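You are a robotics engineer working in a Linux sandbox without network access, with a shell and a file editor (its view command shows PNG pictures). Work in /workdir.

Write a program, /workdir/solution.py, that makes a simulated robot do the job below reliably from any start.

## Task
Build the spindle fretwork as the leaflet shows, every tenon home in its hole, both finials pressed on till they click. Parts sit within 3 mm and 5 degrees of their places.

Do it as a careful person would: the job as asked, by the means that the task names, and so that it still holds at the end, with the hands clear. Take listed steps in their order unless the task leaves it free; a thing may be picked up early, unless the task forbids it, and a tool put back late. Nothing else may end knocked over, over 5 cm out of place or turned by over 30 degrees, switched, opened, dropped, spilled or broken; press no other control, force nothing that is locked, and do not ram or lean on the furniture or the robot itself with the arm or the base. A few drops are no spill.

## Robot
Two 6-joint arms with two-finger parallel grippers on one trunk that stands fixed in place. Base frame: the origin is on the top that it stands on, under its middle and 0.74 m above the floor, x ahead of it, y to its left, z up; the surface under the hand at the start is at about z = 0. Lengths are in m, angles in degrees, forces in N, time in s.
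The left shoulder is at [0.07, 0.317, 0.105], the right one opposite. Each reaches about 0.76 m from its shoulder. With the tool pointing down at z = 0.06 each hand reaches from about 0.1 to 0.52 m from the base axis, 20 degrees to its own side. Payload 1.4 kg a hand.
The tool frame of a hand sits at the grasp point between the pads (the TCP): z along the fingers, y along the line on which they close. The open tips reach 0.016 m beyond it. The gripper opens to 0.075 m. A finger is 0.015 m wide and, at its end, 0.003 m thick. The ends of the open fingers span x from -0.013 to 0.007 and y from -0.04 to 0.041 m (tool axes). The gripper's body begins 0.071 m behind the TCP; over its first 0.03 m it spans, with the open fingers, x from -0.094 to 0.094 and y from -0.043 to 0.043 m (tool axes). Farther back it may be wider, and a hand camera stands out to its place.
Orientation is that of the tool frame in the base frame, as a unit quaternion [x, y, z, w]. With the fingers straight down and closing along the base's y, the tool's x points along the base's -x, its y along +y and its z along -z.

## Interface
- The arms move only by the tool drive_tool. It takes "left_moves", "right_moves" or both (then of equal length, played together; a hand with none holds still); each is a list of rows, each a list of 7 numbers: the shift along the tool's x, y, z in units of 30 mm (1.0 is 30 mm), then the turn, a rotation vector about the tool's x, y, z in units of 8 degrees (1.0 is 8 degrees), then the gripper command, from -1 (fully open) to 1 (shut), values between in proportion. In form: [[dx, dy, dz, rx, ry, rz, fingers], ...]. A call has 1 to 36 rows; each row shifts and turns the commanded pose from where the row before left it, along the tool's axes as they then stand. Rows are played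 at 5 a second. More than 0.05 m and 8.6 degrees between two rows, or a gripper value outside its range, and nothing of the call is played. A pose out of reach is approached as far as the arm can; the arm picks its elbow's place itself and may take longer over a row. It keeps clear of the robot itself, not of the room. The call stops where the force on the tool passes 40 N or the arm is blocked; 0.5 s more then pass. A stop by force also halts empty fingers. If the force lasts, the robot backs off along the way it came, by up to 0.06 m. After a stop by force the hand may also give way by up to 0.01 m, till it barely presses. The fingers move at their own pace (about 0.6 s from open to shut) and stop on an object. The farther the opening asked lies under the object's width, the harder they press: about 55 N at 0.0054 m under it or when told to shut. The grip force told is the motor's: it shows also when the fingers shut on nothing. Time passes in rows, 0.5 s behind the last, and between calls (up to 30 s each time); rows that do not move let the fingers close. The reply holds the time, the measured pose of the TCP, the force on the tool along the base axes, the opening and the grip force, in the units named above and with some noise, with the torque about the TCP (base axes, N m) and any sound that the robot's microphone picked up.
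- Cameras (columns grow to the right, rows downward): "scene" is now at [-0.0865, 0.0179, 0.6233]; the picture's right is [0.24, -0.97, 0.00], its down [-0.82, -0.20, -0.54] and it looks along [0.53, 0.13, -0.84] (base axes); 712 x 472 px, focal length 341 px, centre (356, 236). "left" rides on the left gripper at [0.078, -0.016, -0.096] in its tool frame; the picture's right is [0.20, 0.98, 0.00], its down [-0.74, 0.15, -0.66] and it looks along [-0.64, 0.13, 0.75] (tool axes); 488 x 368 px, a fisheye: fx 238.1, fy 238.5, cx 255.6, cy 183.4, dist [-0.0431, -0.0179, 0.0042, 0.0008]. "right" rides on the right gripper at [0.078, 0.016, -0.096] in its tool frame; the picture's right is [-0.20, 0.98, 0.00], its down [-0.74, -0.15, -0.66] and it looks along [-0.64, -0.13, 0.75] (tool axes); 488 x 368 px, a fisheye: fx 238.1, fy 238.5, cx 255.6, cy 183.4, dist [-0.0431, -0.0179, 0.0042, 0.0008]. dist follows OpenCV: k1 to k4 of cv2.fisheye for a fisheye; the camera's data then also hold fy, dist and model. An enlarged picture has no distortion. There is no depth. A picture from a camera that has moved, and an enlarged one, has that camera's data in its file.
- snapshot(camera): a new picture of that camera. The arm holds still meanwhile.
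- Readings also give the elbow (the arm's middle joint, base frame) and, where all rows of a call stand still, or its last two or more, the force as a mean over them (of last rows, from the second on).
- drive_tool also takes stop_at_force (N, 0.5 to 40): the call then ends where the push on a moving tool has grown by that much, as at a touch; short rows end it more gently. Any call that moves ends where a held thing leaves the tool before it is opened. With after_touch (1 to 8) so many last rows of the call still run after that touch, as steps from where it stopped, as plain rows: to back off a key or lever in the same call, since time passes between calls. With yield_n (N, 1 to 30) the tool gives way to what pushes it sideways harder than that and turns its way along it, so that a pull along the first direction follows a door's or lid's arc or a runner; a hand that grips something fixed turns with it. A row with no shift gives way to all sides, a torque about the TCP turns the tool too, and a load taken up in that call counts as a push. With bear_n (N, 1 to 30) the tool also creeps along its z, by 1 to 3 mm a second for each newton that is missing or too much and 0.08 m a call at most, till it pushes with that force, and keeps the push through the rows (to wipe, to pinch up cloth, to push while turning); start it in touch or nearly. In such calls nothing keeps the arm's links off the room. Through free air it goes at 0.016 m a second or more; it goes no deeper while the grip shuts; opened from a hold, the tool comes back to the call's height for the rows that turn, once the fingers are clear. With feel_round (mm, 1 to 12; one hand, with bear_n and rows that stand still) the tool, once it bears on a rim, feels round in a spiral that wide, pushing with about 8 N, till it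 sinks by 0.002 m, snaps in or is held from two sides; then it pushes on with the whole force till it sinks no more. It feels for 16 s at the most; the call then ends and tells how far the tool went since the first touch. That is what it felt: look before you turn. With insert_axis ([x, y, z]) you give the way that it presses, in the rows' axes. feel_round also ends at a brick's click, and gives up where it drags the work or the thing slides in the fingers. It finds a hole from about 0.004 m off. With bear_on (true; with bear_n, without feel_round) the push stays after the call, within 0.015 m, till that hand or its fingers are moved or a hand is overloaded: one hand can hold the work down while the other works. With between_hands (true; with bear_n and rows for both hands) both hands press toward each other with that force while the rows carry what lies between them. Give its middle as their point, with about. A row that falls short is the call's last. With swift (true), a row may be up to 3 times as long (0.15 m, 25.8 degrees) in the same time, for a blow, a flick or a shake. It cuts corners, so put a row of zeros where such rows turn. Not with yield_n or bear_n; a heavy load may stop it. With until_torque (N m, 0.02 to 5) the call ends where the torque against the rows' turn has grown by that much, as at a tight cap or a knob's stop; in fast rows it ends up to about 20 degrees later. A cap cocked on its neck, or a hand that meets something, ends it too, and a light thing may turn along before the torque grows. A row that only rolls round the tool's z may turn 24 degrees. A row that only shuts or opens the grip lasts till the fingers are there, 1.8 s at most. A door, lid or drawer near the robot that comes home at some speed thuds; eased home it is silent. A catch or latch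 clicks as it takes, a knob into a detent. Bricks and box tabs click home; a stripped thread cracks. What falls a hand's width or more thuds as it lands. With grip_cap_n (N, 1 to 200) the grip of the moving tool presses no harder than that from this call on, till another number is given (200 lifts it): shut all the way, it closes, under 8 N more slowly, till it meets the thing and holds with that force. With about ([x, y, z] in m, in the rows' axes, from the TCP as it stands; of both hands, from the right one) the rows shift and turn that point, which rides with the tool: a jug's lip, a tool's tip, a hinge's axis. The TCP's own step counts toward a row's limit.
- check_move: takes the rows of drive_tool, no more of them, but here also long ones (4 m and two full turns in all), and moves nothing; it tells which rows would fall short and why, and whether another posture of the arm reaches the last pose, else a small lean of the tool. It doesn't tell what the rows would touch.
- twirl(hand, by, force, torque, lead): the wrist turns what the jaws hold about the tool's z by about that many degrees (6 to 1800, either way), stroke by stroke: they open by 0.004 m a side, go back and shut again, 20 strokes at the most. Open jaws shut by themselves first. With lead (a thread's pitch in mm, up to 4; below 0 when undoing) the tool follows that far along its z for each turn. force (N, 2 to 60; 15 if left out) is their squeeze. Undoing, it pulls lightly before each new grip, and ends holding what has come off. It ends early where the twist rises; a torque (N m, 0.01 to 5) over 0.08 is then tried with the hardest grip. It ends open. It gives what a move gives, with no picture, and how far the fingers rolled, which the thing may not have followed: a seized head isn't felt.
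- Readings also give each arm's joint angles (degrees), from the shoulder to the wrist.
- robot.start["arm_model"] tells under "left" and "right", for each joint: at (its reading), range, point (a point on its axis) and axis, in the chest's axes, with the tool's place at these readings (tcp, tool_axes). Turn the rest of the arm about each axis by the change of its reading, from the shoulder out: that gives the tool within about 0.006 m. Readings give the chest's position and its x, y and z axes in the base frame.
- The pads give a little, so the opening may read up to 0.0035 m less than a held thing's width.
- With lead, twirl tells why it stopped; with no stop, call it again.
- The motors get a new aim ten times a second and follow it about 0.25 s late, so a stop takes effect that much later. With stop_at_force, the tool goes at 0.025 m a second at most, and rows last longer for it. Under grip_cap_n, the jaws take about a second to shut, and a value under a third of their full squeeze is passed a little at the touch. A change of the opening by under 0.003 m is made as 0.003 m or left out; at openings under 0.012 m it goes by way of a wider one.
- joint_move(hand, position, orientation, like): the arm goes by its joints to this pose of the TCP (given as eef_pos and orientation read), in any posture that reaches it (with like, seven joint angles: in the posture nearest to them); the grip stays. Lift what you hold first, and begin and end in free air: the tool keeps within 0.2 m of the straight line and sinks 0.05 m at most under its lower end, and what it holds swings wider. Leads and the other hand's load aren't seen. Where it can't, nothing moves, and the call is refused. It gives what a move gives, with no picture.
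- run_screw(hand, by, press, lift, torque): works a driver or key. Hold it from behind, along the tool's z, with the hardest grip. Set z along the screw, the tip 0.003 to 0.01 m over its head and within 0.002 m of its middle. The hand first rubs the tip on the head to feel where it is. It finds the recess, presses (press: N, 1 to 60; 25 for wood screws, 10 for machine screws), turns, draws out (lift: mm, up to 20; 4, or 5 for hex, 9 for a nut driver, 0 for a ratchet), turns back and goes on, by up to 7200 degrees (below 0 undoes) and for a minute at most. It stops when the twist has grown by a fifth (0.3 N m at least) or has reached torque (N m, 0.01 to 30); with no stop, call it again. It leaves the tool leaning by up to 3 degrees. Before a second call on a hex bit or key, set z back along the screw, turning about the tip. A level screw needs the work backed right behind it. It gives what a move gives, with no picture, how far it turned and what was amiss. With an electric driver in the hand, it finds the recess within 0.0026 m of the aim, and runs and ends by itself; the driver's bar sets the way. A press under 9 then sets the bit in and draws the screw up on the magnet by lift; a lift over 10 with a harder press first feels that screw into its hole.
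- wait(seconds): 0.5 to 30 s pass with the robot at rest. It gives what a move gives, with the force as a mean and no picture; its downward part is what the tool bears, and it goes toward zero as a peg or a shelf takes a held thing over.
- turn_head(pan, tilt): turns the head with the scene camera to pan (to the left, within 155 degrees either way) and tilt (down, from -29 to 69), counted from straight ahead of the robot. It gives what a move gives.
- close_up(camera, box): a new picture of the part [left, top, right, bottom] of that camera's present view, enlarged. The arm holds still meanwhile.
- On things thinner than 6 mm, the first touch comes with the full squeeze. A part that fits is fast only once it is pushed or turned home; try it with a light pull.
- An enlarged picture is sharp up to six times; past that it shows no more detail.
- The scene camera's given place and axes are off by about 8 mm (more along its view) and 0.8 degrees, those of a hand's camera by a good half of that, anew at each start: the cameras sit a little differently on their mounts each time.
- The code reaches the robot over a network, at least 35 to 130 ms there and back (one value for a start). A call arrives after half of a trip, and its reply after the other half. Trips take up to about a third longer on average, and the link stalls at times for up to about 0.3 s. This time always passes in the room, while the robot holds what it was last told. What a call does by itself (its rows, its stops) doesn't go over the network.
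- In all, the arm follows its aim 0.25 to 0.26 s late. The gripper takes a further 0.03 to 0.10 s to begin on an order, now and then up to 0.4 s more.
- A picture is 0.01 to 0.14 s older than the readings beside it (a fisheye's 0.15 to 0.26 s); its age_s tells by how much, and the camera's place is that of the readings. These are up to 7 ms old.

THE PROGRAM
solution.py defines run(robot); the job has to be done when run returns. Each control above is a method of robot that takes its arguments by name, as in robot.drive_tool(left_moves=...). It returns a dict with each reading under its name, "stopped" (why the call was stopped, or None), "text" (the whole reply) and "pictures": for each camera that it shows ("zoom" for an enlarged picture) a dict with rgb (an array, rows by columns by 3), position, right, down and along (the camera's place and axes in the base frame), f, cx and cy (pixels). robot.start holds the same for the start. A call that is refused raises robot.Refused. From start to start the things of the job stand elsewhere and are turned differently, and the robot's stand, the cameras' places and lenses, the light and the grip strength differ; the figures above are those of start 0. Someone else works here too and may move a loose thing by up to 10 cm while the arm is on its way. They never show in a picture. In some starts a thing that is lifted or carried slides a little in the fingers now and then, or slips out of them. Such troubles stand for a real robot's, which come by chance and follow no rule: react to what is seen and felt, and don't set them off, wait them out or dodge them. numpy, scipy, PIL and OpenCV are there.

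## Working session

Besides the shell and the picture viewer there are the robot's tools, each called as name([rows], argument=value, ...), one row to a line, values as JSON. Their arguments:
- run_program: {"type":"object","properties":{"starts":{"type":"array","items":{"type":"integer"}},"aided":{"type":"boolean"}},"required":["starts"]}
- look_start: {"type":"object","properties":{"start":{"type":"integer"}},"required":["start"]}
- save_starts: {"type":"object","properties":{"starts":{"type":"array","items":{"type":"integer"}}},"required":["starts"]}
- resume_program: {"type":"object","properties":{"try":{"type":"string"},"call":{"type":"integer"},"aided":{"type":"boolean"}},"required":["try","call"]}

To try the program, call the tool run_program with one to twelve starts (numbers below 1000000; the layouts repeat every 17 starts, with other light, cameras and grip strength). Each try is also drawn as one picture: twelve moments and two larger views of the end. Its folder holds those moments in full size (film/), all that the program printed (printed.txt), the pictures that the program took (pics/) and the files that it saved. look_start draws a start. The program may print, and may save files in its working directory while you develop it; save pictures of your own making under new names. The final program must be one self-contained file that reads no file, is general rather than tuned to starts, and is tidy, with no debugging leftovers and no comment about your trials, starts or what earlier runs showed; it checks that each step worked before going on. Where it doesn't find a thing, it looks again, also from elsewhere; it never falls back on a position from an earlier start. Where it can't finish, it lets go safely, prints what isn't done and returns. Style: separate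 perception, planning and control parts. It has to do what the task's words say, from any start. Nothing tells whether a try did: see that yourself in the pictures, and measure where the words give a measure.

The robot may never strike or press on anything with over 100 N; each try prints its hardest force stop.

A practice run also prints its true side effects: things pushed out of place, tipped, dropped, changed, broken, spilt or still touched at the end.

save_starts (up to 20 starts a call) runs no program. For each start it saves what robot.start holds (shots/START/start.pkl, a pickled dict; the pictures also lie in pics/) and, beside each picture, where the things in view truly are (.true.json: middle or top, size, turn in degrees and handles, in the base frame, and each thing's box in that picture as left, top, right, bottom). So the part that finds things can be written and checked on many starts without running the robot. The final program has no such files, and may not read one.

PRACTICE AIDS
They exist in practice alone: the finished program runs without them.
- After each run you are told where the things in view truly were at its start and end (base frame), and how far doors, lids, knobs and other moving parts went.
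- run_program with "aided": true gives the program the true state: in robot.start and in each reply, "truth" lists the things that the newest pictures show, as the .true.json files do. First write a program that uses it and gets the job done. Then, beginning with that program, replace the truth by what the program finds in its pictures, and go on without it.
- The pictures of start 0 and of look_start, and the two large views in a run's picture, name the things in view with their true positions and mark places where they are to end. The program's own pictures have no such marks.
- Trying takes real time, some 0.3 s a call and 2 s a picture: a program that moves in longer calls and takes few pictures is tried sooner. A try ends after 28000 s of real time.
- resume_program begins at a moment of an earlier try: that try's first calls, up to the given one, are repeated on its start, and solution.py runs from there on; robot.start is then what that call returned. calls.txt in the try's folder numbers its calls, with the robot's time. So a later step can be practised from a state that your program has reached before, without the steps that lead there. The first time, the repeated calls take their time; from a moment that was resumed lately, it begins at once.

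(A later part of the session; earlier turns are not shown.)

```bash
cd /workdir; grep -v "   fit\|   try" runs/022_start0/log.txt | cut -c1-330 | head -150
```

```text
#0 == recover
#20 learn left
#32 cal left off [ 0.   0.3 -0.4 -1.  -0.7 -1.9] [0.4 0.3 0.8 0.6 0.2 0.3] mount [-1.6  1.8  1.1 -0.   0.1  0.1] [0.4 0.6 0.5]
#36 RESULT bott 5, post 5, low  4, spin 5, high 4, spin 4, low  6, post 5, MISSING drilled ball [0.473, 0.51, 0.013], ball 4, ball 4, top  5, fini 4, fini 5, rack 5
#36 == advance post 1 t=86
#36 pick left post tilt16 w28 merit -2.6 at [366.1 434.   96.5]
#45 picked gap 26.8 off [-0.4 -0.  -0.9] axis 0.9
#45 == advance post 1 t=99
#45 put left post tilt16 w28 merit -0.9 at [366.  433.4 128.6] -> [308.8  61.6  24. ]
#47   over seat [1.8 0.1 7. ] lean 0.5 doubt 0.3
#52   over seat [-0.6  0.3  3.7] lean 0.0 doubt 0.3
#58   push end 15.0 firm inf most 7 -> 11.3 | 20.3:1N(-1,0;0) 16.9:-0N(-0,0;0) 14.5:1N(-0,-0;0) 13.6:-2N(0,-0;0) 11.3:1N(-0,0;0)
#65   push end 0.0 firm 4 most 22 -> 1.2 | 9.3:0N(-1,-1;0) 5.4:1N(-0,-0;0) 0.4:4N(1,0;0) -0.2:2N(0,-0;0) -0.3:7N(0,0;0) 0.3:2N(0,-1;0)
#68   judge left post True h -0.7 home True clicked False TRUE [313.  63.  95.] tilt 0
#68 == advance post 7 t=135
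#68 pick left post tilt16 w28 merit -2.0 at [300.1 434.4  96.5]
#76 picked gap 27.0 off [-0.5  0.  -1.5] axis 0.4
#76 == advance post 7 t=150
#76 put left post tilt16 w28 merit -0.9 at [300.4 436.  129.7] -> [303.3 361.6  24. ]
#78   over seat [-0.1  0.   6.7] lean 0.3 doubt 0.3
#82   over seat [ 0.5 -0.5  3.4] lean 0.2 doubt 0.3
#87   push end 15.0 firm inf most 7 -> 12.5 | 21.0:0N(0,0;0) 16.7:0N(-0,-0;0) 14.0:1N(0,-0;0) 12.5:0N(-0,1;0)
#93   push end 0.0 firm 4 most 22 -> 2.1 | 9.9:0N(0,-0;0) 6.2:0N(-0,-0;0) 0.7:2N(-0,1;0) 0.6:7N(-0,-1;0) 1.0:2N(-1,-1;0)
#96   judge left post True h -0.1 home True clicked False TRUE [309. 363.  95.] tilt 0
#96 == advance spindle 3 t=179
#96 pick left spindle tilt20 w14 merit -2.2 at [248.2 -56.3  88. ]
#106 picked gap 13.0 off [ 2.3  0.1 -1.8] axis 0.1
#106 == advance spindle 3 t=197
#106 put left spindle tilt20 w14 merit -0.9 at [248.1 -53.8 120.4] -> [306.9 161.7  24. ]
#108   over seat [-0.9 -0.3  6.7] lean 0.5 doubt 0.3
#111   over seat [ 0.4 -0.1  3.5] lean 0.0 doubt 0.2
#116   push end 15.0 firm inf most 7 -> 12.7 | 20.0:1N(-0,0;0) 16.5:0N(1,0;0) 14.3:0N(-0,-0;0) 12.7:1N(-0,-0;0)
#123   push end 0.0 firm 4 most 22 -> -0.2 | 10.4:1N(-0,-0;0) 6.2:1N(0,-0;0) 1.4:1N(0,0;0) -0.6:2N(1,0;0) -1.1:4N(0,0;0) -0.6:0N(1,1;0)
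#126   judge left spindle True h -1.4 home True clicked False TRUE [311. 163.  86.] tilt 0
#126 == advance spindle 5 t=230
#126 pick left spindle tilt16 w14 merit -2.1 at [432.2 433.3  87.9]
#137 picked gap 13.7 off [-0.2  0.1 -1.1] axis 0.2
#137 == advance spindle 5 t=246
#137 put left spindle tilt16 w14 merit -0.9 at [432.9 434.2 120. ] -> [304.8 262.2  24. ]
#139   over seat [1.9 0.9 6.4] lean 0.2 doubt 0.3
#143   over seat [-0.8 -0.6  3.6] lean 0.3 doubt 0.2
#145   over seat [-0.8 -0.3  4.1] lean 0.4 doubt 0.2
#151   push end 15.0 firm inf most 7 -> 12.0 | 20.9:-1N(-0,-0;0) 16.4:1N(-0,0;0) 14.7:0N(0,-0;0) 13.6:1N(-0,1;0) 12.0:1N(-0,-1;0)
#158   push end 0.0 firm 4 most 22 -> 0.6 | 9.6:1N(0,0;0) 6.1:1N(0,0;0) 0.7:1N(0,0;0) -0.5:0N(0,-0;0) -0.8:7N(1,-0;0) -0.2:0N(2,-0;0)
#161   judge left spindle True h -1.3 home True clicked False TRUE [310. 263.  86.] tilt 0
#161 == advance low dowel 2 t=281
#161 pick left low dowel tilt16 w10 merit -1.9 at [234.6 436.4  88. ]
#172 picked gap 8.5 off [ 0.   0.1 -0.4] axis 0.2
#172 == advance low dowel 2 t=297
#172 put left low dowel tilt16 w10 merit -0.8 at [234.6 435.8 119.5] -> [307.3 111.9  24. ]
#174   over seat [1.9 2.  7.3] lean 0.5 doubt 0.2
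#177   over seat [-0.3  0.3  3.9] lean 0.2 doubt 0.2
#182   push end 15.0 firm inf most 7 -> 12.3 | 20.4:0N(-1,-0;0) 16.8:1N(0,1;0) 14.0:1N(-0,0;0) 12.3:2N(0,0;0)
#196   push end 0.0 firm 4 most 22 -> 1.3 | 11.8:4N(-0,-0;0) 11.9:8N(-0,-0;0) 11.4:8N(0,1;0) 11.2:11N(-0,0;0) 10.1:11N(-0,0;0) 8.2:11N(-1,0;0) 5.0:12N(-1,0;0) 1.7:11N(0,1;0) -1.1:11N(0,0;0) -1.3:12N(-1,-0;0) -1.6:15N(-0,0;1) -2.2:18N(0,-0;0) -0.9:4N(1,-1;1)
#199   judge left low dowel True h 0.2 home True clicked False TRUE [312. 113.  86.] tilt 0
#199 == advance low dowel 6 t=341
#199 pick left low dowel tilt16 w10 merit -1.9 at [182.1 -59.6  88. ]
#209 picked gap 8.5 off [0.6 0.1 0. ] axis 0.5
#209 == advance low dowel 6 t=357
#209 put left low dowel tilt16 w10 merit -0.9 at [182.5 -58.3 118.8] -> [303.7 311.9  24. ]
#211   over seat [-0.8 -1.4  8.8] lean 0.1 doubt 0.2
#216   over seat [1.2 0.1 3.8] lean 0.4 doubt 0.2
#218   over seat [-0.5 -0.1  3.9] lean 0.2 doubt 0.2
#226   push end 15.0 firm inf most 7 -> 14.7 | 21.1:1N(0,0;0) 17.6:1N(-0,-0;0) 13.9:1N(0,-0;0) 13.0:4N(-0,-0;0) 12.9:5N(-1,0;0) 12.7:10N(-1,0;0) 13.2:0N(-1,0;0)
#237   push end 0.0 firm 4 most 22 -> 2.2 | 12.8:7N(-1,0;0) 12.6:8N(-1,-1;0) 12.0:10N(-1,-0;0) 10.2:10N(-1,1;0) 8.3:10N(-1,-1;0) 5.9:9N(-0,-1;0) 2.1:10N(-0,1;0) -0.9:13N(-0,1;0) -1.1:15N(-1,1;0) -0.1:2N(0,1;0)
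#240   judge left low dowel True h 0.3 home True clicked False TRUE [310. 313.  86.] tilt 0
#240 == advance high dowel 4 t=405
#240 pick left high dowel tilt20 w10 merit -2.3 at [315.1 -52.5  88. ]
#248 picked gap 8.8 off [-0.9 -0.1 -1.2] axis 0.3
#248 == advance high dowel 4 t=419
#248 put left high dowel tilt20 w10 merit -0.9 at [315.2 -53.1 121.7] -> [305.4 211.8  24. ]
#250   over seat [0.7 0.1 8.1] lean 0.2 doubt 0.2
#255   over seat [-0.6 -1.2  4.4] lean 0.3 doubt 0.2
#257   over seat [ 0.8 -1.3  4.3] lean 0.2 doubt 0.2
#262   over seat [-1.2 -0.6  4.7] lean 0.2 doubt 0.2
#266   over seat [ 0.3 -0.4  4.4] lean 0.1 doubt 0.2
#270   push end 15.0 firm inf most 7 -> 13.5 | 20.8:1N(-1,0;0) 17.5:0N(0,0;0) 13.5:0N(-0,0;0)
#276   push end 0.0 firm 4 most 22 -> -1.5 | 10.2:1N(-0,-0;0) 6.9:0N(0,-0;0) 1.7:1N(-0,-0;0) -1.0:-0N(-0,-1;0) -1.5:1N(0,-1;0)
#279   judge left high dowel True h -0.3 home True clicked False TRUE [311. 213.  86.] tilt 0
#279 == advance ball 2 t=459
#279 pick left ball tilt25 w29 merit -2.3 at [ 320.5 -167.7   13. ]
#288 picked gap 28.3 off [-0.  0. -0.] axis 0.4
#288 == advance ball 2 t=473
#288 put left ball tilt25 w29 merit -1.0 at [ 321.1 -168.6   23.6] -> [306.9 111.5  67. ]
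#290   over seat [ -1.3   0.1 108.7] lean 0.3 doubt 0.6
#294   over seat [  0.7  -0.2 104.7] lean 0.2 doubt 0.5
#299   push end 109.0 firm inf most 7 -> 106.2 | 115.7:-0N(0,-0;0) 112.0:1N(-1,0;0) 107.9:-0N(-0,0;0) 106.2:1N(-0,-0;0)
#310   push end 68.0 firm 4 most 22 -> 66.0 | 105.2:-1N(1,-0;0) 103.0:0N(0,-0;0) 100.4:1N(-0,-0;0) 98.0:1N(-0,-0;0) 94.7:1N(0,0;0) 88.3:1N(-0,-0;0) 80.5:1N(-0,0;0) 72.5:1N(0,-0;0) 67.3:1N(1,0;0) 66.0:1N(0,0;0)
#313   judge left ball True h -0.8 home True clicked False TRUE [312. 113.  67.] tilt 0
#313 == advance ball 4 t=514
#313 pick left ball tilt20 w29 merit -1.9 at [157.9  83.2  13. ]
#321 picked gap 26.6 off [ 3.5  0.  -1.6] axis 1.3
#321 == advance ball 4 t=528
#321 put left ball tilt20 w29 merit -1.1 at [155.6  85.1  24.5] -> [306.6 212.2 108.8]
#323   over seat [-1.2 -0.1 66.3] lean 0.9 doubt 0.6
#326   over seat [ 1.   0.2 61.6] lean 0.3 doubt 0.6
#331   over seat [-0.6  0.7 61.5] lean 0.3 doubt 0.5
#336   push end 67.0 firm inf most 7 -> 64.7 | 72.1:1N(-1,-0;0) 68.4:1N(0,1;0) 66.1:1N(0,-0;0) 64.7:1N(-0,0;0)
#354   push end 26.0 firm 4 most 22 -> 23.0 | 64.3:6N(2,-1;1) 63.7:8N(-1,1;0) 63.4:10N(-1,1;0) 63.1:13N(-2,0;0) 61.7:13N(-3,2;1) 59.4:13N(-0,-0;0) 56.0:14N(-1,0;0) 52.3:14N(-1,-0;0) 46.4:12N(0,1;0) 38.2:14N(0,-0;0) 30.2:13N(-1,0;1) 25.4:14N(1,-0;0) 23.7:13N(-1,1;0) 22.6:13N(1,0;0) 21.9:14N(-0,-0;0) 20.3:14N(-0,-0;0) 21.3:3N(0,-1
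#357   judge left ball True h 21.4 home False clicked False TRUE [311. 213. 130.] tilt 1
#357 == advance ball 4 t=589
#357 press left ball tilt16 w13 merit -3.4 at [307.7 211.9 129.7]
#360   judge left ball True h 21.3 home False clicked False TRUE [311. 213. 130.] tilt 1
#379   push end 0.0 firm 5 most 26 -> 0.8 | 22.6:4N(0,-0;0) 21.7:11N(-0,0;0) 20.9:14N(-3,0;1) 20.5:17N(-2,-0;0) 18.8:18N(-2,0;0) 17.5:19N(-1,1;0) 14.4:18N(-1,1;0) 9.9:17N(-0,-1;0) 4.0:18N(-0,-0;0) -0.6:20N(-0,1;0) -1.5:22N(-1,1;0) -2.5:22N(-1,1;0) -3.3:23N(-1,1;0) -4.4:24N(-2,0;0) -0.2:15N(0,-1;1)
#382   judge left ball True h 0.1 home True clicked False TRUE [311. 212. 109.] tilt 2
#382 == advance ball 6 t=632
#382 seek ball
#387 pick left ball tilt25 w29 merit -2.0 at [468.4 509.1  13. ]
#398 picked gap 26.6 off [ 0.9  0.1 -0.4] axis 0.3
#398 == advance ball 6 t=669
#398 put left ball tilt25 w29 merit -1.0 at [468.5 508.8  21.8] -> [305.4 312.4  67.1]
#400   over seat [  2.6  -1.7 111.5] lean 0.7 doubt 0.8
#403   over seat [ -0.    0.  103.6] lean 0.5 doubt 0.7
#407   push end 109.0 firm inf most 7 -> 107.3 | 114.9:1N(0,1;0) 111.1:1N(-0,1;0) 107.3:1N(0,-1;0)
#416   push end 68.0 firm 4 most 22 -> 64.7 | 105.4:1N(0,-0;0) 101.2:1N(-0,0;0) 95.0:1N(-0,-0;0) 88.1:0N(0,0;0) 79.3:1N(0,-1;0) 72.3:1N(-0,-0;0) 66.7:0N(0,-1;0) 64.7:1N(-0,1;0)
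#419   judge left ball True h 0.1 home True clicked False TRUE [310. 313.  67.] tilt 0
#419 == advance top rail 4 t=706
#419 pick left top rail tilt32 w40 merit -6.3 at [460.2 183.6   9. ]
#428 picked gap 39.6 off [ 0.1 -0.2  0.8] axis 0.4
#428 == advance top rail 4 t=722
#428 put left top rail tilt32 w40 merit -2.0 at [459.3 183.   18.8] -> [306.3 211.9 154. ]
#430   over seat [-151.1   -0.4   38.6  148.9    1.5   37. ] lean 0.3 doubt 2.5
#436   over seat [-148.5   -0.5   34.3  151.5    1.    33.6] lean 0.2 doubt 0.8
#439   over seat [-149.6   -1.    34.4  150.4    0.1   34. ] lean 0.1 doubt 0.7
#445   over seat [-149.7   -0.7   35.5  150.3    1.1   33. ] lean 0.5 doubt 0.7
#451   push end 26.0 firm inf most 7 -> 23.3 | 31.8:-1N(-1,1;0) 28.3:-0N(0,-0;0) 24.6:-1N(0,1;0) 23.3:-1N(0,-1;0)
#458   push end 0.0 firm 4 most 22 -> 0.8 | 20.4:-0N(-0,-0;0) 17.6:-0N(0,0;0) 12.7:-0N(-0,-0;0) 3.9:-1N(0,0;0) -0.2:3N(0,1;0) 0.4:-1N(0,1;0)
#461   judge scene top rail True h 0.9 home True clicked False TRUE [311. 214. 163.] tilt 0
#461 == advance finial 1 t=765
#461 pick left finial tilt80 w24 merit -4.3 at [392.2 109.9  12. ]
#470 picked gap 22.1 off [ 1.1 -0.1 -0.3] axis 0.7
#470 == advance finial 1 t=781
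#470 put left finial tilt80 w24 merit -2.0 at [392.9 108.6  22.9] -> [310.2  61.2 171.7]
#472   over seat [ 1.3  1.8 18.5] lean 0.3 doubt 0.5
#476   over seat [-0.9  1.  16.3] lean 0.5 doubt 0.4
#480   over seat [ 2.2 -0.5 15.9] lean 0.2 doubt 0.4
#485   over seat [-0.  -0.7 14.4] lean 0.2 doubt 0.4
#491   push end 8.0 firm inf most 7 -> 5.3 | 12.0:1N(0,0;0) 8.9:0N(-1,-0;0) 7.2:1N(-0,-0;0) 6.6:1N(1,0;0) 5.3:1N(-0,-1;0)
#494   push end 3.5 firm 4 most 22 -> 1.8 | 2.1:1N(0,1;0) 1.8:1N(-0,-0;0)
#497   judge left finial None h 1.8 home False clicked False TRUE [314.  63. 194.] tilt 0
#498   judge scene finial True h 0.9 home False clicked False TRUE [314.  63. 194.] tilt 0
#498 == advance finial 1 t=820
#498 press left finial tilt17 w24 merit -3.9 at [310.7  61.4 193.1]
#500   judge left finial None h 0.9 home False clicked False TRUE [314.  63. 194.] tilt 0
#501   judge scene finial True h 0.8 home False clicked False TRUE [314.  63. 194.] tilt 0
#515 !! ['heard: snap']
#516   push end 0.0 firm 26 most 26 -> 1.4 | 1.1:4N(0,-0;0) 0.9:5N(-1,-0;0) 0.9:7N(1,1;0) 0.7:11N(-0,0;0) 0.2:13N(-0,1;0) -0.0:15N(-1,1;0) -1.4:13N(-1,0;0) 0.3:0N(1,-0;0)
#519   judge left finial True h 0.5 home True clicked True TRUE [313.  63. 193.] tilt 0
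#519 == advance finial 7 t=853
#519 pick left finial tilt70 w24 merit -5.8 at [203.   24.1  12. ]
```

```bash
cd /workdir; sed -n '/^#519 == advance/,$p' runs/022_start0/log.txt | cut -c1-250 | head -60; ls runs/022_start0 | grep ov05
```

```text
#519 == advance finial 7 t=853
#519 pick left finial tilt70 w24 merit -5.8 at [203.   24.1  12. ]
#521    fit l finial q0.61 n255 s5 d1.2/1.1 
#523    fit l finial q0.47 n274 s4 d1.5/0.3 NO
#523    fit l finial+ q0.47 n274 s2 d1.5/0.4 NO
#523    fit l finial+ q0.47 n274 s1 d1.5/0.4 NO
#523 TROUBLE in pick the finial is not where it was
#523 == recover
#526    fit s bottom rail q0.94 n233 s4 d0.5/0.2 
#527    fit s rack q0.81 n249 s3 d0.7/0.2 
#528    fit s rack q0.77 n179 s2 d1.4/0.2 
#529    fit s finial q0.99 n130 s1 d0.1/0.3 
#531    try s finial q0.87 n32 s17 o0.30 [ 28.7 580.   12.1] ball:0.00 fini:0.80 
#531    try s ball q0.87 n19 s14 o0.20 [ 42.  579.8  15. ] fini:0.68 ball:0.82 NO
#532    try s low dowel q0.37 n264 s2 o1.00 [586.  246.6   9.8] post:0.17 spin:0.19 low :0.37 high:0.26 NO
#533    try s low dowel q0.37 n232 s5 o1.00 [567.3 -25.8  10. ] post:0.32 spin:0.28 low :0.35 high:0.30 NO
#533 == review
#534    fit s bottom rail q0.94 n197 s4 d0.4/0.2 
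#534    try s post q0.85 n95 s1 o0.53 [308.7  62.1  24.7]  
#534   judge scene post True h 0.7 home True clicked False TRUE [313.  63.  95.] tilt 0
#534    try s post q0.80 n106 s0 o0.63 [304.3 361.6  24.5]  
#534   judge scene post True h 0.5 home True clicked False TRUE [309. 363.  95.] tilt 0
#534    try s spindle q0.93 n80 s1 o0.56 [307.2 161.8  23.2]  
#534   judge scene spindle True h -0.8 home True clicked False TRUE [311. 163.  86.] tilt 0
#534    try s spindle q0.93 n82 s1 o0.55 [305.7 261.8  24.2]  
#534   judge scene spindle True h 0.2 home True clicked False TRUE [311. 263.  86.] tilt 0
#534    try s low dowel q0.91 n53 s4 o0.35 [307.8 111.4  24.9]  
#534   judge scene low dowel True h 0.7 home True clicked False TRUE [312. 113.  86.] tilt 1
#534    try s low dowel q0.96 n54 s10 o0.38 [304.9 311.4  25.2]  
#534   judge scene low dowel True h 1.1 home True clicked False TRUE [310. 313.  86.] tilt 0
#534    try s high dowel q0.91 n50 s0 o0.33 [306.6 211.4  24.7]  
#534   judge scene high dowel True h 0.6 home True clicked False TRUE [311. 213.  86.] tilt 0
#534    try s ball q0.81 n37 s1 o0.77 [307.9 112.1  66.8]  
#534   judge scene ball True h -0.9 home True clicked False TRUE [312. 113.  67.] tilt 1
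#534    try s ball q0.86 n35 s1 o0.70 [306.7 210.9 110.1]  
#534   judge scene ball True h 0.5 home True clicked False TRUE [311. 212. 109.] tilt 2
#534    try s ball q0.60 n37 s0 o0.74 [306.1 312.1  66.7]  
#534   judge scene ball None h -0.2 home True clicked False TRUE [310. 313.  67.] tilt 0
#534    try s top rail q0.95 n298 s1 o0.93 [306.7 212.  154.5]  
#534   judge scene top rail True h 0.6 home True clicked False TRUE [311. 213. 163.] tilt 0
#534    try s finial q0.72 n59 s1 o1.00 [309.1  61.7 173. ]  
#534   judge scene finial True h 0.2 home True clicked True TRUE [313.  63. 193.] tilt 0
#534 open [('finial', 7)]
#534 RESULT bott 5, post 5, low  4, spin 5, high 5, spin 3, low  4, post 4, ball 4, ball 4, ball 5, top  5, fini 4, fini 4
#534 == advance finial 7 t=880
#534 pick left finial tilt70 w24 merit -5.3 at [203.   24.2  12. ]
#537    fit l finial q0.65 n251 s3 d0.9/0.6 
#539    fit l finial q0.47 n274 s3 d1.4/0.3 NO
#539    fit l finial+ q0.47 n274 s1 d1.5/0.3 NO
#539    fit l finial+ q0.47 n274 s1 d1.5/0.3 NO
#539 TROUBLE in pick the finial is not where it was
#539 == recover
#542    fit s bottom rail q0.94 n233 s5 d0.5/0.3 
#543    fit s rack q0.80 n249 s2 d0.3/0.2 
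#544    fit s rack q0.77 n179 s1 d0.3/0.2 
#545    fit s finial q0.99 n130 s0 d0.1/0.2 
#547    try s finial q0.54 n36 s12 o0.24 [ 36.6 559.   12.1] ball:0.32 fini:0.49 NO
#547    try s ball q0.78 n35 s10 o0.38 [ 40.9 574.6  15. ] fini:0.11 ball:0.74 
#548    try s finial q0.79 n20 s13 o0.21 [ 48.2 614.   12.1] ball:0.41 fini:0.74 NO
#548    try s ball q0.96 n28 s18 o0.30 [ 45.  594.2  14.8] fini:0.16 ball:0.89 
ov0500.jpg
ov0501.jpg
ov0519.jpg
ov0521.jpg
ov0523.jpg
ov0526.jpg
ov0527.jpg
ov0528.jpg
ov0529.jpg
ov0530.jpg
ov0531.jpg
ov0532.jpg
ov0533.jpg
ov0534.jpg
ov0537.jpg
ov0539.jpg
ov0542.jpg
ov0543.jpg
ov0544.jpg
ov0545.jpg
ov0546.jpg
ov0547.jpg
ov0548.jpg
ov0549.jpg
ov0550.jpg
ov0551.jpg
ov0552.jpg
ov0555.jpg
ov0557.jpg
ov0560.jpg
ov0561.jpg
ov0562.jpg
ov0563.jpg
ov0564.jpg
ov0565.jpg
ov0566.jpg
ov0567.jpg
ov0568.jpg
ov0569.jpg
ov0570.jpg
ov0573.jpg
ov0575.jpg
ov0578.jpg
ov0579.jpg
ov0580.jpg
ov0581.jpg
ov0582.jpg
ov0583.jpg
ov0584.jpg
ov0585.jpg
ov0586.jpg
ov0587.jpg
ov0590.jpg
ov0592.jpg
ov0595.jpg
ov0596.jpg
ov0597.jpg
ov0598.jpg
ov0599.jpg
```

```bash
cd /workdir; grep -v "   fit\|   try" runs/022_start4/log.txt | cut -c1-300 | sed -n '1,4p'; grep -v "   fit\|   try" runs/022_start4/log.txt | grep "push end 0\|TROUBLE" | cut -c1-260 | head -12;  sed -n '/advance ball 2/,$p' runs/022_start4/log.txt | grep -v "   fit\|   try" | cut -c1-300 | head -100
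```

```text
#0 == recover
#18 learn left
#30 cal left off [-1.1  0.2 -0.6 -2.1 -2.4  0.2] [0.4 0.3 0.8 0.6 0.2 0.3] mount [-3.5 -1.3  0.8  0.1  0.3  0.1] [0.4 0.6 0.5]
#34 RESULT bott 3, post 2, low  4, spin 2, high 5, spin 4, low  1, post 2, ball 3, ball 4, ball 3, top  3, fini 3, fini 5, rack 2
#66   push end 0.0 firm 4 most 22 -> 1.0 | 11.5:0N(0,-0;0) 9.0:-0N(-1,-1;0) 7.7:0N(1,0;0) 6.0:0N(0,-0;0) 2.0:0N(0,0;0) -0.1:4N(-0,1;0) -0.2:2N(-0,-0;0) -0.4:7N(-1,-0;0) 0.2:-1N(-1,-1;0)
#98   push end 0.0 firm 4 most 22 -> 2.2 | 9.8:1N(-0,-0;0) 6.7:1N(0,0;0) 1.1:1N(0,0;0) 0.8:7N(0,0;0) 1.5:-2N(0,1;0)
#132   push end 0.0 firm 4 most 22 -> 0.1 | 10.6:1N(0,-1;0) 7.8:1N(1,-1;0) 2.2:1N(0,-0;0) -0.9:1N(1,1;0) -0.8:3N(1,-0;0) -1.0:6N(1,0;0) -0.5:1N(1,-0;0)
#163   push end 0.0 firm 4 most 22 -> 0.8 | 10.3:1N(-0,1;0) 7.7:1N(0,-1;0) 2.1:1N(0,1;0) -0.2:4N(-0,-0;0) -0.1:1N(-1,-1;0)
#203   push end 0.0 firm 4 most 22 -> 2.2 | 12.3:7N(-1,0;0) 12.1:8N(1,1;0) 11.9:11N(0,0;0) 11.7:12N(-0,1;0) 11.4:15N(-0,1;0) 10.9:16N(0,1;0) 9.8:16N(-0,1;0) 8.4:16N(-0,0;0) 5.6:16N(-0,0;0) 1.7:16N(1,1;0) -1.0:16N(-0,-0;0) -1.6:18N(0,0;0) -2.1:21N(0,-0;0) -0.6:
#240   push end 0.0 firm 4 most 22 -> 0.9 | 9.7:1N(-0,-0;0) 6.0:1N(1,-1;0) 0.6:0N(-0,0;0) -0.5:3N(0,0;0) -0.8:4N(0,-1;0) -1.3:11N(-0,1;0) -0.9:3N(1,-0;0)
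#267   push end 0.0 firm 4 most 22 -> -2.1 | 10.5:1N(0,0;0) 7.9:1N(0,-1;0) 2.5:1N(1,0;0) -1.3:1N(-0,-0;0) -2.1:1N(1,0;0)
#317 TROUBLE in sight_held the ball is not in the fingers as it should be
#396   push end 0.0 firm 5 most 26 -> 0.8 | 24.4:4N(0,-0;0) 23.3:12N(0,-0;1) 22.9:12N(-3,3;1) 22.8:15N(1,2;0) 22.2:17N(-1,1;0) 22.0:19N(-1,1;0) 21.0:20N(-1,1;0) 18.9:20N(0,0;0) 15.8:20N(-0,0;0) 12.1:20N(-1,0;0) 5.8:20N(-0,1;0) -1.4:20N(-0,0;0) -1.4:21N(-1,-0;0
#408 TROUBLE in sight_held the ball is not in the fingers as it should be
#481   push end 0.0 firm 5 most 26 -> 0.7 | 67.5:2N(1,0;0) 67.5:1N(2,-1;1) 67.2:2N(1,0;0) 67.3:3N(2,0;1) 66.9:4N(2,1;1) 65.9:10N(-4,-2;1) 60.7:16N(-13,0;3) 51.8:17N(-16,1;4) 46.6:16N(-4,-1;1) 40.3:18N(-2,-0;0) 28.6:17N(-8,-1;2) 20.9:14N(0,1;0) 13.8:15N(4,0;1) 
#545 TROUBLE in line_up the top rail cannot be lined up with its place
#270 == advance ball 2 t=434
#270 pick left ball tilt25 w29 merit -2.1 at [214.3  97.3  13. ]
#281 picked gap 26.7 off [-0.3  0.1  0. ] axis 0.1
#281 == advance ball 2 t=451
#281 put left ball tilt25 w29 merit -1.0 at [215.3  96.   25.1] -> [302.8  91.   67.4]
#283   over seat [ -1.    1.7 107.9] lean 0.1 doubt 0.7
#285   over seat [  1.1   0.2 104.9] lean 0.0 doubt 0.6
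#289   over seat [  0.7   0.5 103.9] lean 0.1 doubt 0.6
#293   push end 109.0 firm inf most 7 -> 107.4 | 113.6:0N(0,-1;0) 110.4:1N(0,0;0) 107.4:0N(-0,0;0)
#306   push end 68.0 firm 4 most 22 -> 66.2 | 104.1:1N(-0,-0;0) 101.9:1N(-0,1;0) 99.8:1N(-1,-1;0) 98.9:1N(-0,-0;0) 96.7:1N(0,1;0) 94.8:1N(0,-0;0) 91.9:1N(-1,-0;0) 87.7:-0N(1,0;0) 82.4:1N(-0,0;0) 75.1:-0N(1,0;0) 67.0:-0N(0,-1;0) 66.2:0N(-0,-1;0)
#309   judge left ball True h -0.3 home True clicked False TRUE [306.  92.  67.] tilt 0
#309 == advance ball 4 t=496
#309 pick left ball tilt25 w29 merit -1.9 at [493.7 176.7  13. ]
#317 TROUBLE in sight_held the ball is not in the fingers as it should be
#317 == recover
#330 == review
#331   judge scene post True h 0.2 home True clicked False TRUE [304.  43.  95.] tilt 0
#331   judge scene post True h 1.0 home True clicked False TRUE [318. 342.  95.] tilt 0
#331   judge scene spindle True h 0.5 home True clicked False TRUE [308. 143.  86.] tilt 0
#331   judge scene spindle True h 0.0 home True clicked False TRUE [313. 243.  86.] tilt 0
#331   judge scene low dowel True h 0.6 home True clicked False TRUE [306.  92.  86.] tilt 0
#331   judge scene low dowel True h 0.7 home True clicked False TRUE [315. 292.  86.] tilt 0
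#331   judge scene high dowel True h -0.2 home True clicked False TRUE [311. 193.  86.] tilt 0
#331   judge scene ball True h -0.5 home True clicked False TRUE [306.  92.  67.] tilt 0
#331 open [('ball', 4), ('ball', 6), ('top rail', 4), ('finial', 1), ('finial', 7)]
#331 RESULT bott 3, post 3, low  3, spin 3, high 3, spin 3, low  3, post 3, ball 3, ball 6, ball 3, top  3, fini 3, fini 5
#331 == advance ball 4 t=524
#331 put left ball tilt25 w29 merit -0.9 at [-146.9  539.3  239.7] -> [308.3 191.  108.9]
#333   over seat [ 1.8  2.2 65.9] lean 0.2 doubt 0.7
#338   over seat [-0.3  1.3 61.5] lean 0.2 doubt 0.6
#342   over seat [-0.4  0.7 62.2] lean 0.1 doubt 0.5
#347   push end 67.0 firm inf most 7 -> 64.6 | 72.5:1N(-1,-0;0) 68.8:1N(-1,0;0) 65.6:1N(0,-1;0) 64.6:2N(-1,2;0)
#364   push end 26.0 firm 4 most 22 -> 24.1 | 64.0:4N(3,-1;1) 63.9:5N(3,-2;1) 63.5:7N(-1,2;0) 62.9:10N(-0,1;0) 62.1:15N(-3,1;0) 60.5:15N(-4,3;1) 58.1:16N(-1,1;0) 53.4:16N(-4,2;1) 46.6:16N(1,0;0) 37.8:16N(-3,1;1) 29.6:17N(2,-1;0) 24.2:16N(-2,1;1) 23.0:16N(1,-1;1) 22.5:16N(-1,-0;0) 20.8:16N(0,0;0) 23.
#367   judge left ball True h 23.2 home False clicked False TRUE [311. 192. 132.] tilt 1
#367 == advance ball 4 t=594
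#367 press left ball tilt16 w13 merit -3.4 at [309.7 190.9 132.2]
#370   judge left ball True h 23.4 home False clicked False TRUE [311. 192. 132.] tilt 1
#396   push end 0.0 firm 5 most 26 -> 0.8 | 24.4:4N(0,-0;0) 23.3:12N(0,-0;1) 22.9:12N(-3,3;1) 22.8:15N(1,2;0) 22.2:17N(-1,1;0) 22.0:19N(-1,1;0) 21.0:20N(-1,1;0) 18.9:20N(0,0;0) 15.8:20N(-0,0;0) 12.1:20N(-1,0;0) 5.8:20N(-0,1;0) -1.4:20N(-0,0;0) -1.4:21N(-1,-0;0) -3.8:20N(-0,0;0) -4.0:23N(-1,-1;0) -4.
#399   judge left ball True h 0.0 home True clicked False TRUE [311. 192. 109.] tilt 2
#399 == advance ball 6 t=649
#399 pick left ball tilt25 w29 merit -3.0 at [ 55.5 108.1  13. ]
#408 TROUBLE in sight_held the ball is not in the fingers as it should be
#408 == recover
#420 == review
#421   judge scene post True h 0.2 home True clicked False TRUE [304.  43.  95.] tilt 0
#421   judge scene post True h 1.0 home True clicked False TRUE [318. 342.  95.] tilt 0
#421   judge scene spindle True h 0.5 home True clicked False TRUE [308. 143.  86.] tilt 0
#421   judge scene spindle True h 0.0 home True clicked False TRUE [313. 243.  86.] tilt 0
#421   judge scene low dowel True h 0.8 home True clicked False TRUE [306.  92.  86.] tilt 0
#421   judge scene low dowel True h 0.7 home True clicked False TRUE [315. 292.  86.] tilt 0
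#421   judge scene high dowel True h 0.8 home True clicked False TRUE [311. 192.  86.] tilt 0
#421   judge scene ball True h -0.6 home True clicked False TRUE [306.  92.  67.] tilt 0
#421   judge scene ball True h 0.5 home True clicked False TRUE [311. 192. 109.] tilt 2
#421 open [('ball', 6), ('top rail', 4), ('finial', 1), ('finial', 7)]
#421 RESULT bott 3, post 3, low  2, spin 3, high 3, spin 3, low  3, post 2, ball 3, ball 3, ball 5, top  3, fini 2, fini 5
#421 == advance ball 6 t=681
#421 put left ball tilt25 w29 merit -1.1 at [-147.8  539.7  239.5] -> [313.4 290.7  67.7]
#423   over seat [ -0.9   3.2 107.1] lean 0.6 doubt 0.8
#426   over seat [ -0.7   1.6 103.8] lean 0.1 doubt 0.7
#429   over seat [ -1.    0.4 104.4] lean 0.5 doubt 0.6
#434   push end 109.0 firm inf most 7 -> 107.2 | 115.6:-1N(0,1;0) 111.0:1N(0,-1;0) 108.2:1N(-0,0;0) 107.2:1N(0,-0;0)
#450   push end 68.0 firm 4 most 22 -> 66.4 | 106.1:4N(1,0;0) 105.5:7N(-1,1;0) 105.2:8N(-1,-0;1) 103.8:11N(-2,0;1) 102.0:12N(-4,1;1) 98.0:12N(-3,0;1) 94.3:12N(-1,0;0) 87.9:12N(-1,-1;0) 80.1:12N(-0,1;0) 70.5:12N(-0,0;0) 67.4:12N(0,0;0) 65.9:12N(-0,-0;0) 64.2:12N(-1,0;0) 64.0:11N(-0,0;0) 65.2:1N(1,1;1
#453   judge left ball True h 65.0 home False clicked False TRUE [315. 293. 132.] tilt 2
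#453 == advance ball 6 t=743
#453 press left ball tilt34 w13 merit -5.3 at [314.9 290.8 132.2]
#456   judge left ball True h 65.1 home False clicked False TRUE [315. 293. 132.] tilt 2
#481   push end 0.0 firm 5 most 26 -> 0.7 | 67.5:2N(1,0;0) 67.5:1N(2,-1;1) 67.2:2N(1,0;0) 67.3:3N(2,0;1) 66.9:4N(2,1;1) 65.9:10N(-4,-2;1) 60.7:16N(-13,0;3) 51.8:17N(-16,1;4) 46.6:16N(-4,-1;1) 40.3:18N(-2,-0;0) 28.6:17N(-8,-1;2) 20.9:14N(0,1;0) 13.8:15N(4,0;1) 5.9:15N(-3,0;1) -1.3:15N(1,0;0) -2.2:18N
#484   judge left ball True h -0.0 home True clicked False TRUE [315. 292.  67.] tilt 2
#484 == advance top rail 4 t=810
#485 learn right
#497 cal right off [-0.6  0.3 -0.1  1.5 -1.2 -2.1] [0.4 0.4 0.9 0.7 0.2 0.3] mount [-1.6  2.7  2.2  0.2  0.2  0.2] [0.5 0.6 0.6]
#497 pick right top rail tilt32 w40 merit -5.1 at [398.8 223.8   9. ]
#510 picked gap 39.7 off [ 1.8  0.1 -0.8] axis 0.2
#510 == advance top rail 4 t=860
#510 put right top rail tilt32 w40 merit -1.0 at [399.1 220.8  22.7] -> [309.1 191.5 154.1]
#512   over seat [-153.6   -0.1   37.3  146.4    1.7   36.5] lean 0.2 doubt 2.1
#518   over seat [-148.7   -0.9   32.7  151.3   -1.    31.9] lean 0.3 doubt 1.2
#524   over seat [-147.9   -2.    33.3  152.1   -1.5   32.3] lean 0.2 doubt 1.2
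#530   over seat [-148.7   -2.    33.6  151.3   -1.4   33.1] lean 0.1 doubt 1.3
#535   over seat [-148.9   -1.9   34.   151.1   -1.4   34.4] lean 0.1 doubt 1.3
#541   over seat [-149.    -1.6   34.1  151.    -1.9   33.3] lean 0.1 doubt 1.3
#545 TROUBLE in line_up the top rail cannot be lined up with its place
#545 == recover
#546 TROUBLE in travel_to no free way for the right arm
#546 == recover
#546 TROUBLE in travel_to no free way for the right arm
#546 == recover
#546 TROUBLE in travel_to no free way for the right arm
#546 == recover
#546 TROUBLE in travel_to no free way for the right arm
#546 == recover
#546 TROUBLE in travel_to no free way for the right arm
#546 == recover
#546 TROUBLE in travel_to no free way for the right arm
#546 == recover
#546 TROUBLE in travel_to no free way for the right arm
#546 put right top rail tilt32 w40 merit -1.3 at [309.  191.9 209.9] -> [400. 180.   0.]
#548   over seat [ 145.9    3.3   19.4 -154.1    4.1   19.9] lean 0.2 doubt 3.7
#552   push end 8.0 firm inf most 7 -> 5.7 | 15.0:-2N(-0,-1;0) 12.1:-1N(-1,0;0) 5.7:-1N(-1,-0;0)
#560   push end 0.0 firm 4 most 6 -> 2.0 | 4.8:-2N(0,-0;0) 4.4:-2N(-1,1;0) 1.8:-1N(1,0;0) 1.7:-1N(0,1;0) 1.1:1N(0,2;0) 1.1:3N(1,1;0) 1.9:-2N(1,2;0)
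```

```bash
cd /workdir; cat exp/mont.py; grep "^#31[1-7]\|^#40[2-8]" runs/022_start4/log.txt | cut -c1-200;  sed -n '/^#510 put/,/^#545 TRO/p' runs/022_start4/log.txt | cut -c1-200 | head -60; python3 - <<'E'
import cv2,numpy as np
ims=[cv2.imread(f'/workdir/runs/022_start{s}/ov{n:04d}.jpg') for s,n in ((0,521),(0,523),(0,497),(4,317),(4,408),(4,524))]
ims=[cv2.resize(i,(488,488)) for i in ims]
cv2.imwrite('/workdir/pics/m.png',np.vstack([np.hstack(ims[:3]),np.hstack(ims[3:])]))
E
```

```text
import sys,os
from PIL import Image
import numpy as np
def mont(files,out,cols=2,gain=1.0,size=None):
    ims=[Image.open(f).convert('RGB') if isinstance(f,str) else Image.fromarray(f) for f in files]
    if size: ims=[i.resize((size,int(size*i.height/i.width))) for i in ims]
    w=max(i.width for i in ims); h=max(i.height for i in ims); rows=(len(ims)+cols-1)//cols
    W=Image.new('RGB',(w*cols,h*rows))
    for j,im in enumerate(ims): W.paste(im,((j%cols)*w,(j//cols)*h))
    a=np.asarray(W)/255.
    Image.fromarray((a**(1/gain)*255).astype(np.uint8)).save(out)
def name(d,n):
    if n.isdigit(): return '%s/ov%04d.jpg'%(d,int(n))
    return f'{d}/{n}.png' if os.path.exists(f'{d}/{n}.png') else f'{d}/{n}.jpg'
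if __name__=='__main__':
    d=sys.argv[1]; mont([name(d,n) for n in sys.argv[4:]],'/workdir/pics/m.png',int(sys.argv[2]),float(sys.argv[3]))
#311    fit l ball q0.84 n212 s3 d2.5/0.3 
#313    fit l ball q0.62 n213 s1 d0.6/0.1 
#317    fit l ball q0.54 n168 s8 d3.2/1.3 NO
#317    fit l ball+ q0.53 n170 s5 d3.5/1.3 NO
#317    fit l ball+ q0.53 n170 s4 d4.4/1.6 NO
#317    fit l ball+ q0.51 n171 s2 d4.4/1.6 NO
#317 TROUBLE in sight_held the ball is not in the fingers as it should be
#317 == recover
#402    fit l ball q0.75 n214 s3 d2.5/0.6 
#404    fit l ball q0.55 n211 s1 d0.6/0.3 NO
#404    fit l ball+ q0.55 n211 s1 d0.6/0.3 
#408    fit l ball q0.41 n181 s3 d0.7/1.4 NO
#408    fit l ball+ q0.45 n187 s2 d0.9/1.5 NO
#408    fit l ball+ q0.44 n187 s2 d0.9/1.6 NO
#408    fit l ball+ q0.41 n157 s1 d4.1/3.7 NO
#408 TROUBLE in sight_held the ball is not in the fingers as it should be
#408 == recover
#510 put right top rail tilt32 w40 merit -1.0 at [399.1 220.8  22.7] -> [309.1 191.5 154.1]
#512    fit r top rail q0.83 n206 s0 d0.1/0.0 
#512   over seat [-153.6   -0.1   37.3  146.4    1.7   36.5] lean 0.2 doubt 2.1
#513    fit s bottom rail q0.95 n145 s5 d0.5/0.3 
#513    fit s low dowel q0.90 n68 s2 d0.4/0.3 
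#513    fit s spindle q0.89 n95 s2 d0.3/0.1 
#513    fit s high dowel q0.89 n68 s0 d0.1/0.1 
#513    fit s spindle q0.90 n99 s3 d0.6/0.4 
#513    fit s post q0.89 n101 s1 d0.1/0.2 
#513    fit s post q0.80 n118 s0 d0.4/0.1 
#513    fit s low dowel q0.93 n66 s0 d0.1/0.1 
#513    fit s top rail q0.92 n243 s2 d1.3/0.4 
#518    fit r top rail q0.83 n207 s0 d0.0/0.0 
#518   over seat [-148.7   -0.9   32.7  151.3   -1.    31.9] lean 0.3 doubt 1.2
#519    fit s bottom rail q0.95 n145 s4 d0.4/0.3 
#519    fit s low dowel q0.90 n66 s1 d0.3/0.2 
#519    fit s spindle q0.90 n92 s1 d0.1/0.1 
#519    fit s high dowel q0.88 n67 s1 d0.2/0.1 
#519    fit s spindle q0.90 n97 s0 d0.2/0.1 
#519    fit s post q0.90 n98 s0 d0.1/0.1 
#519    fit s post q0.79 n114 s0 d0.2/0.1 
#519    fit s low dowel q0.93 n62 s0 d0.0/0.0 
#519    fit s top rail q0.93 n260 s3 d1.5/0.2 
#524    fit r top rail q0.80 n207 s0 d0.1/0.0 
#524   over seat [-147.9   -2.    33.3  152.1   -1.5   32.3] lean 0.2 doubt 1.2
#525    fit s bottom rail q0.95 n145 s4 d0.5/0.3 
#525    fit s low dowel q0.89 n68 s1 d0.0/0.1 
#525    fit s spindle q0.90 n94 s1 d0.2/0.1 
#525    fit s high dowel q0.88 n67 s0 d0.1/0.1 
#525    fit s spindle q0.90 n99 s1 d0.2/0.2 
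#525    fit s post q0.94 n100 s1 d0.1/0.1 
#525    fit s post q0.81 n114 s0 d0.2/0.1 
#525    fit s low dowel q0.95 n63 s0 d0.1/0.1 
#525    fit s top rail q0.91 n260 s0 d0.2/0.1 
#530    fit r top rail q0.82 n206 s0 d0.1/0.0 
#530   over seat [-148.7   -2.    33.6  151.3   -1.4   33.1] lean 0.1 doubt 1.3
#531    fit s bottom rail q0.95 n145 s4 d0.4/0.2 
#531    fit s low dowel q0.93 n68 s0 d0.1/0.1 
#531    fit s spindle q0.91 n96 s0 d0.1/0.0 
#531    fit s high dowel q0.89 n68 s1 d0.2/0.1 
#531    fit s spindle q0.89 n99 s0 d0.1/0.1 
#531    fit s post q0.89 n101 s0 d0.1/0.0 
#531    fit s post q0.80 n114 s0 d0.2/0.0 
#531    fit s low dowel q0.94 n63 s0 d0.1/0.1 
#531    fit s top rail q0.92 n243 s1 d0.8/0.1 
#535    fit r top rail q0.80 n206 s0 d0.1/0.0 
#535   over seat [-148.9   -1.9   34.   151.1   -1.4   34.4] lean 0.1 doubt 1.3
#536    fit s bottom rail q0.95 n145 s3 d0.4/0.2 
#536    fit s low dowel q0.91 n68 s0 d0.1/0.1 
#536    fit s spindle q0.90 n97 s0 d0.1/0.1 
#536    fit s high dowel q0.89 n69 s0 d0.1/0.1 
#536    fit s spindle q0.90 n99 s0 d0.1/0.1 
#536    fit s post q0.92 n101 s0 d0.1/0.0 
#536    fit s post q0.78 n115 s0 d0.2/0.0 
#536    fit s low dowel q0.92 n64 s0 d0.1/0.1 
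#536    fit s top rail q0.91 n244 s1 d0.7/0.1 
#541    fit r top rail q0.81 n207 s0 d0.0/0.0 
#541   over seat [-149.    -1.6   34.1  151.    -1.9   33.3] lean 0.1 doubt 1.3
#542    fit s bottom rail q0.95 n145 s3 d0.4/0.2 
#542    fit s low dowel q0.92 n68 s0 d0.0/0.1 
```

View /workdir/pics/m.png

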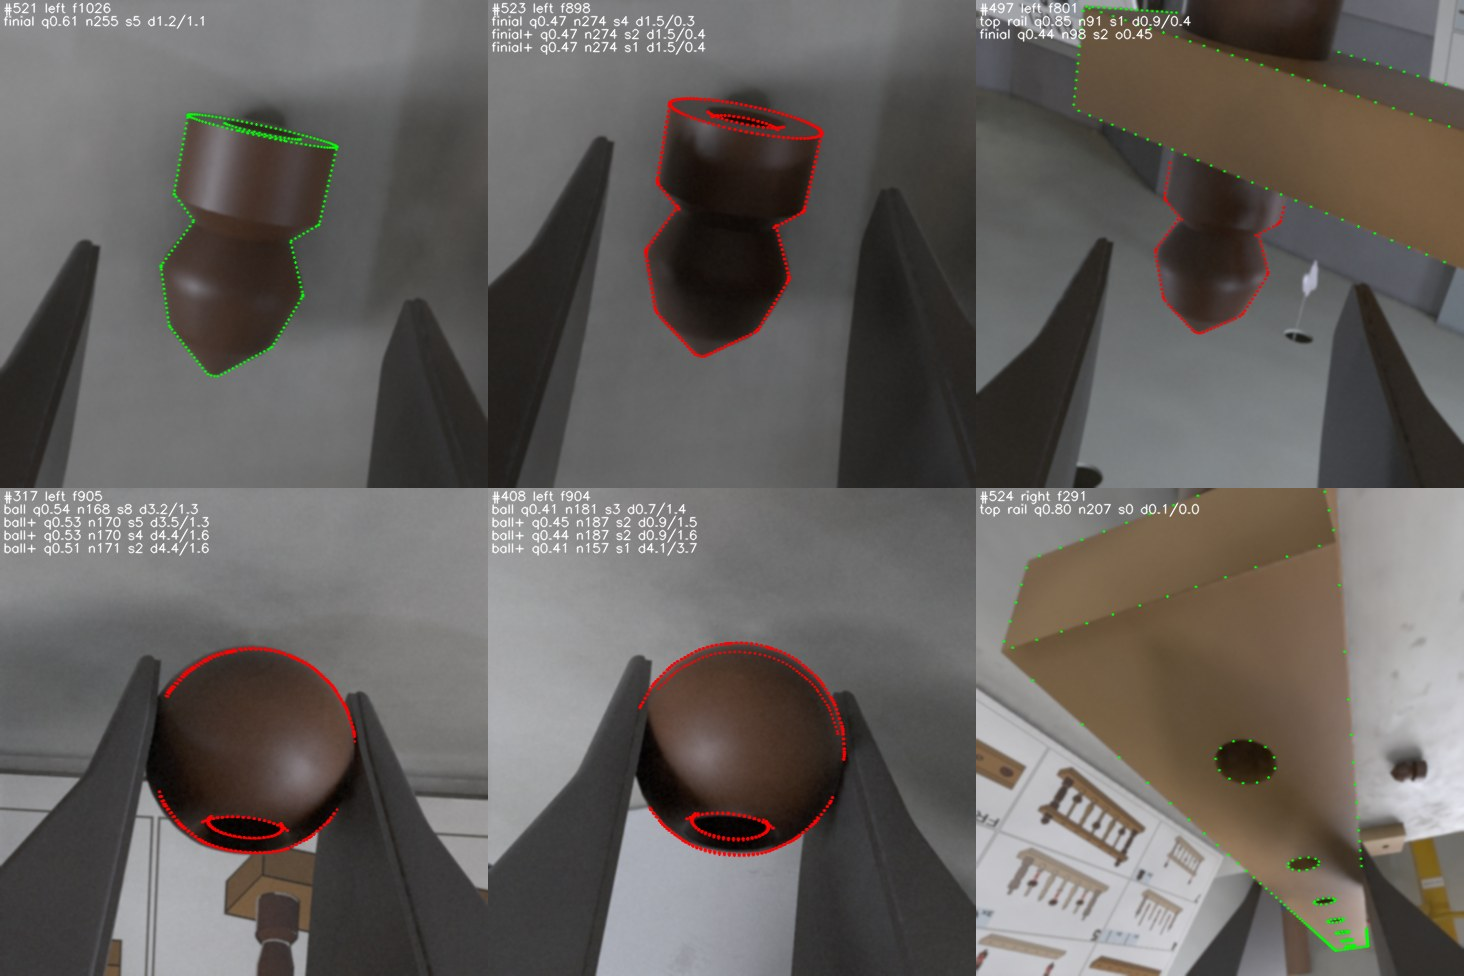

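```bash
cd /workdir; ls runs/022_start0/pics | sed -n '1,8p'; ls runs/022_start0/pics | grep "52[13]\|497"; python3 - <<'E'
import cv2,numpy as np,glob
out=[]
for s,n in ((0,521),(0,523),(0,497),(4,317),(4,408),(4,524)):
    f=glob.glob(f'/workdir/runs/022_start{s}/pics/{n:03d}_*.png')[0]
    im=cv2.GaussianBlur(cv2.imread(f)[...,::-1].astype(np.float32),(0,0),.9)
    w=(2*im[...,0]-im[...,1]-im[...,2])/(im.sum(-1)+12)
    print(f,im.shape,np.median(w))
    out.append(cv2.applyColorMap(np.clip((w+.1)/.4*255,0,255).astype(np.uint8),cv2.COLORMAP_JET))
cv2.imwrite('/workdir/pics/m.png',cv2.resize(np.vstack([np.hstack(out[:3]),np.hstack(out[3:])]),None,fx=.7,fy=.7))
E
```

```text
000_left.json
000_left.png
000_right.json
000_right.png
000_scene.json
000_scene.png
009_zoom.json
009_zoom.pngTraceback (most recent call last):
  File "<stdin>", line 4, in <module>
IndexError: list index out of range
```

```bash
cd /workdir; ls runs/022_start0/pics | wc -l; ls runs/022_start0/pics | tail -30 | tr '\n' ' '; ls runs/022_start0 | grep -v "^ov" ; ls runs/022_start4/pics | grep png| tr '\n' ' '; du -sh runs; df -h /workdir | tail -1
```

```text
474
717_zoom.json 717_zoom.png 720_zoom.json 720_zoom.png 722_zoom.json 722_zoom.png 726_zoom.json 726_zoom.png 727_zoom.json 727_zoom.png 728_zoom.json 728_zoom.png 729_zoom.json 729_zoom.png 730_zoom.json 730_zoom.png 731_zoom.json 731_zoom.png 732_zoom.json 732_zoom.png 733_zoom.json 733_zoom.png 734_zoom.json 734_zoom.png 735_zoom.json 735_zoom.png 738_zoom.json 738_zoom.png 740_zoom.json 740_zoom.png calls.txt
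film
film.png
log.txt
pics
printed.txt
solution.py
000_left.png 000_right.png 000_scene.png 009_zoom.png 010_zoom.png 011_zoom.png 012_zoom.png 013_zoom.png 015_zoom.png 016_zoom.png 017_zoom.png 018_zoom.png 019_zoom.png 021_zoom.png 022_zoom.png 023_zoom.png 026_zoom.png 028_zoom.png 031_zoom.png 033_zoom.png 036_zoom.png 038_zoom.png 041_zoom.png 044_zoom.png 048_zoom.png 050_zoom.png 055_zoom.png 058_zoom.png 062_zoom.png 064_zoom.png 087_zoom.png 090_zoom.png 092_zoom.png 100_zoom.png 102_zoom.png 108_zoom.png 124_zoom.png 128_zoom.png 130_zoom.png 138_zoom.png 141_zoom.png 146_zoom.png 163_zoom.png 165_zoom.png 168_zoom.png 175_zoom.png 178_zoom.png 183_zoom.png 197_zoom.png 201_zoom.png 203_zoom.png 207_zoom.png 210_zoom.png 214_zoom.png 216_zoom.png 241_zoom.png 243_zoom.png 245_zoom.png 251_zoom.png 253_zoom.png 257_zoom.png 262_zoom.png 281_zoom.png 283_zoom.png 285_zoom.png 289_zoom.png 292_zoom.png 295_zoom.png 310_zoom.png 313_zoom.png 315_zoom.png 321_zoom.png 324_zoom.png 326_zoom.png 330_zoom.png 351_zoom.png 353_zoom.png 355_zoom.png 360_zoom.png 364_zoom.png 365_zoom.png 366_zoom.png 367_zoom.png 368_zoom.png 369_zoom.png 370_zoom.png 371_zoom.png 372_zoom.png 373_zoom.png 374_zoom.png 377_zoom.png 382_zoom.png 386_zoom.png 412_zoom.png 416_zoom.png 446_zoom.png 449_zoom.png 451_zoom.png 456_zoom.png 460_zoom.png 461_zoom.png 462_zoom.png 463_zoom.png 464_zoom.png 465_zoom.png 466_zoom.png 467_zoom.png 468_zoom.png 469_zoom.png 471_zoom.png 474_zoom.png 478_zoom.png 503_zoom.png 506_zoom.png 535_zoom.png 539_zoom.png 541_zoom.png 543_zoom.png 545_zoom.png 547_zoom.png 549_zoom.png 552_zoom.png 554_zoom.png 560_zoom.png 562_zoom.png 565_zoom.png 566_zoom.png 571_zoom.png 572_zoom.png 577_zoom.png 578_zoom.png 583_zoom.png 584_zoom.png 588_zoom.png 589_zoom.png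 594_zoom.png 595_zoom.png 602_zoom.png 660M	runs
/dev/vda        252G  2.2G   79G   3% /
```

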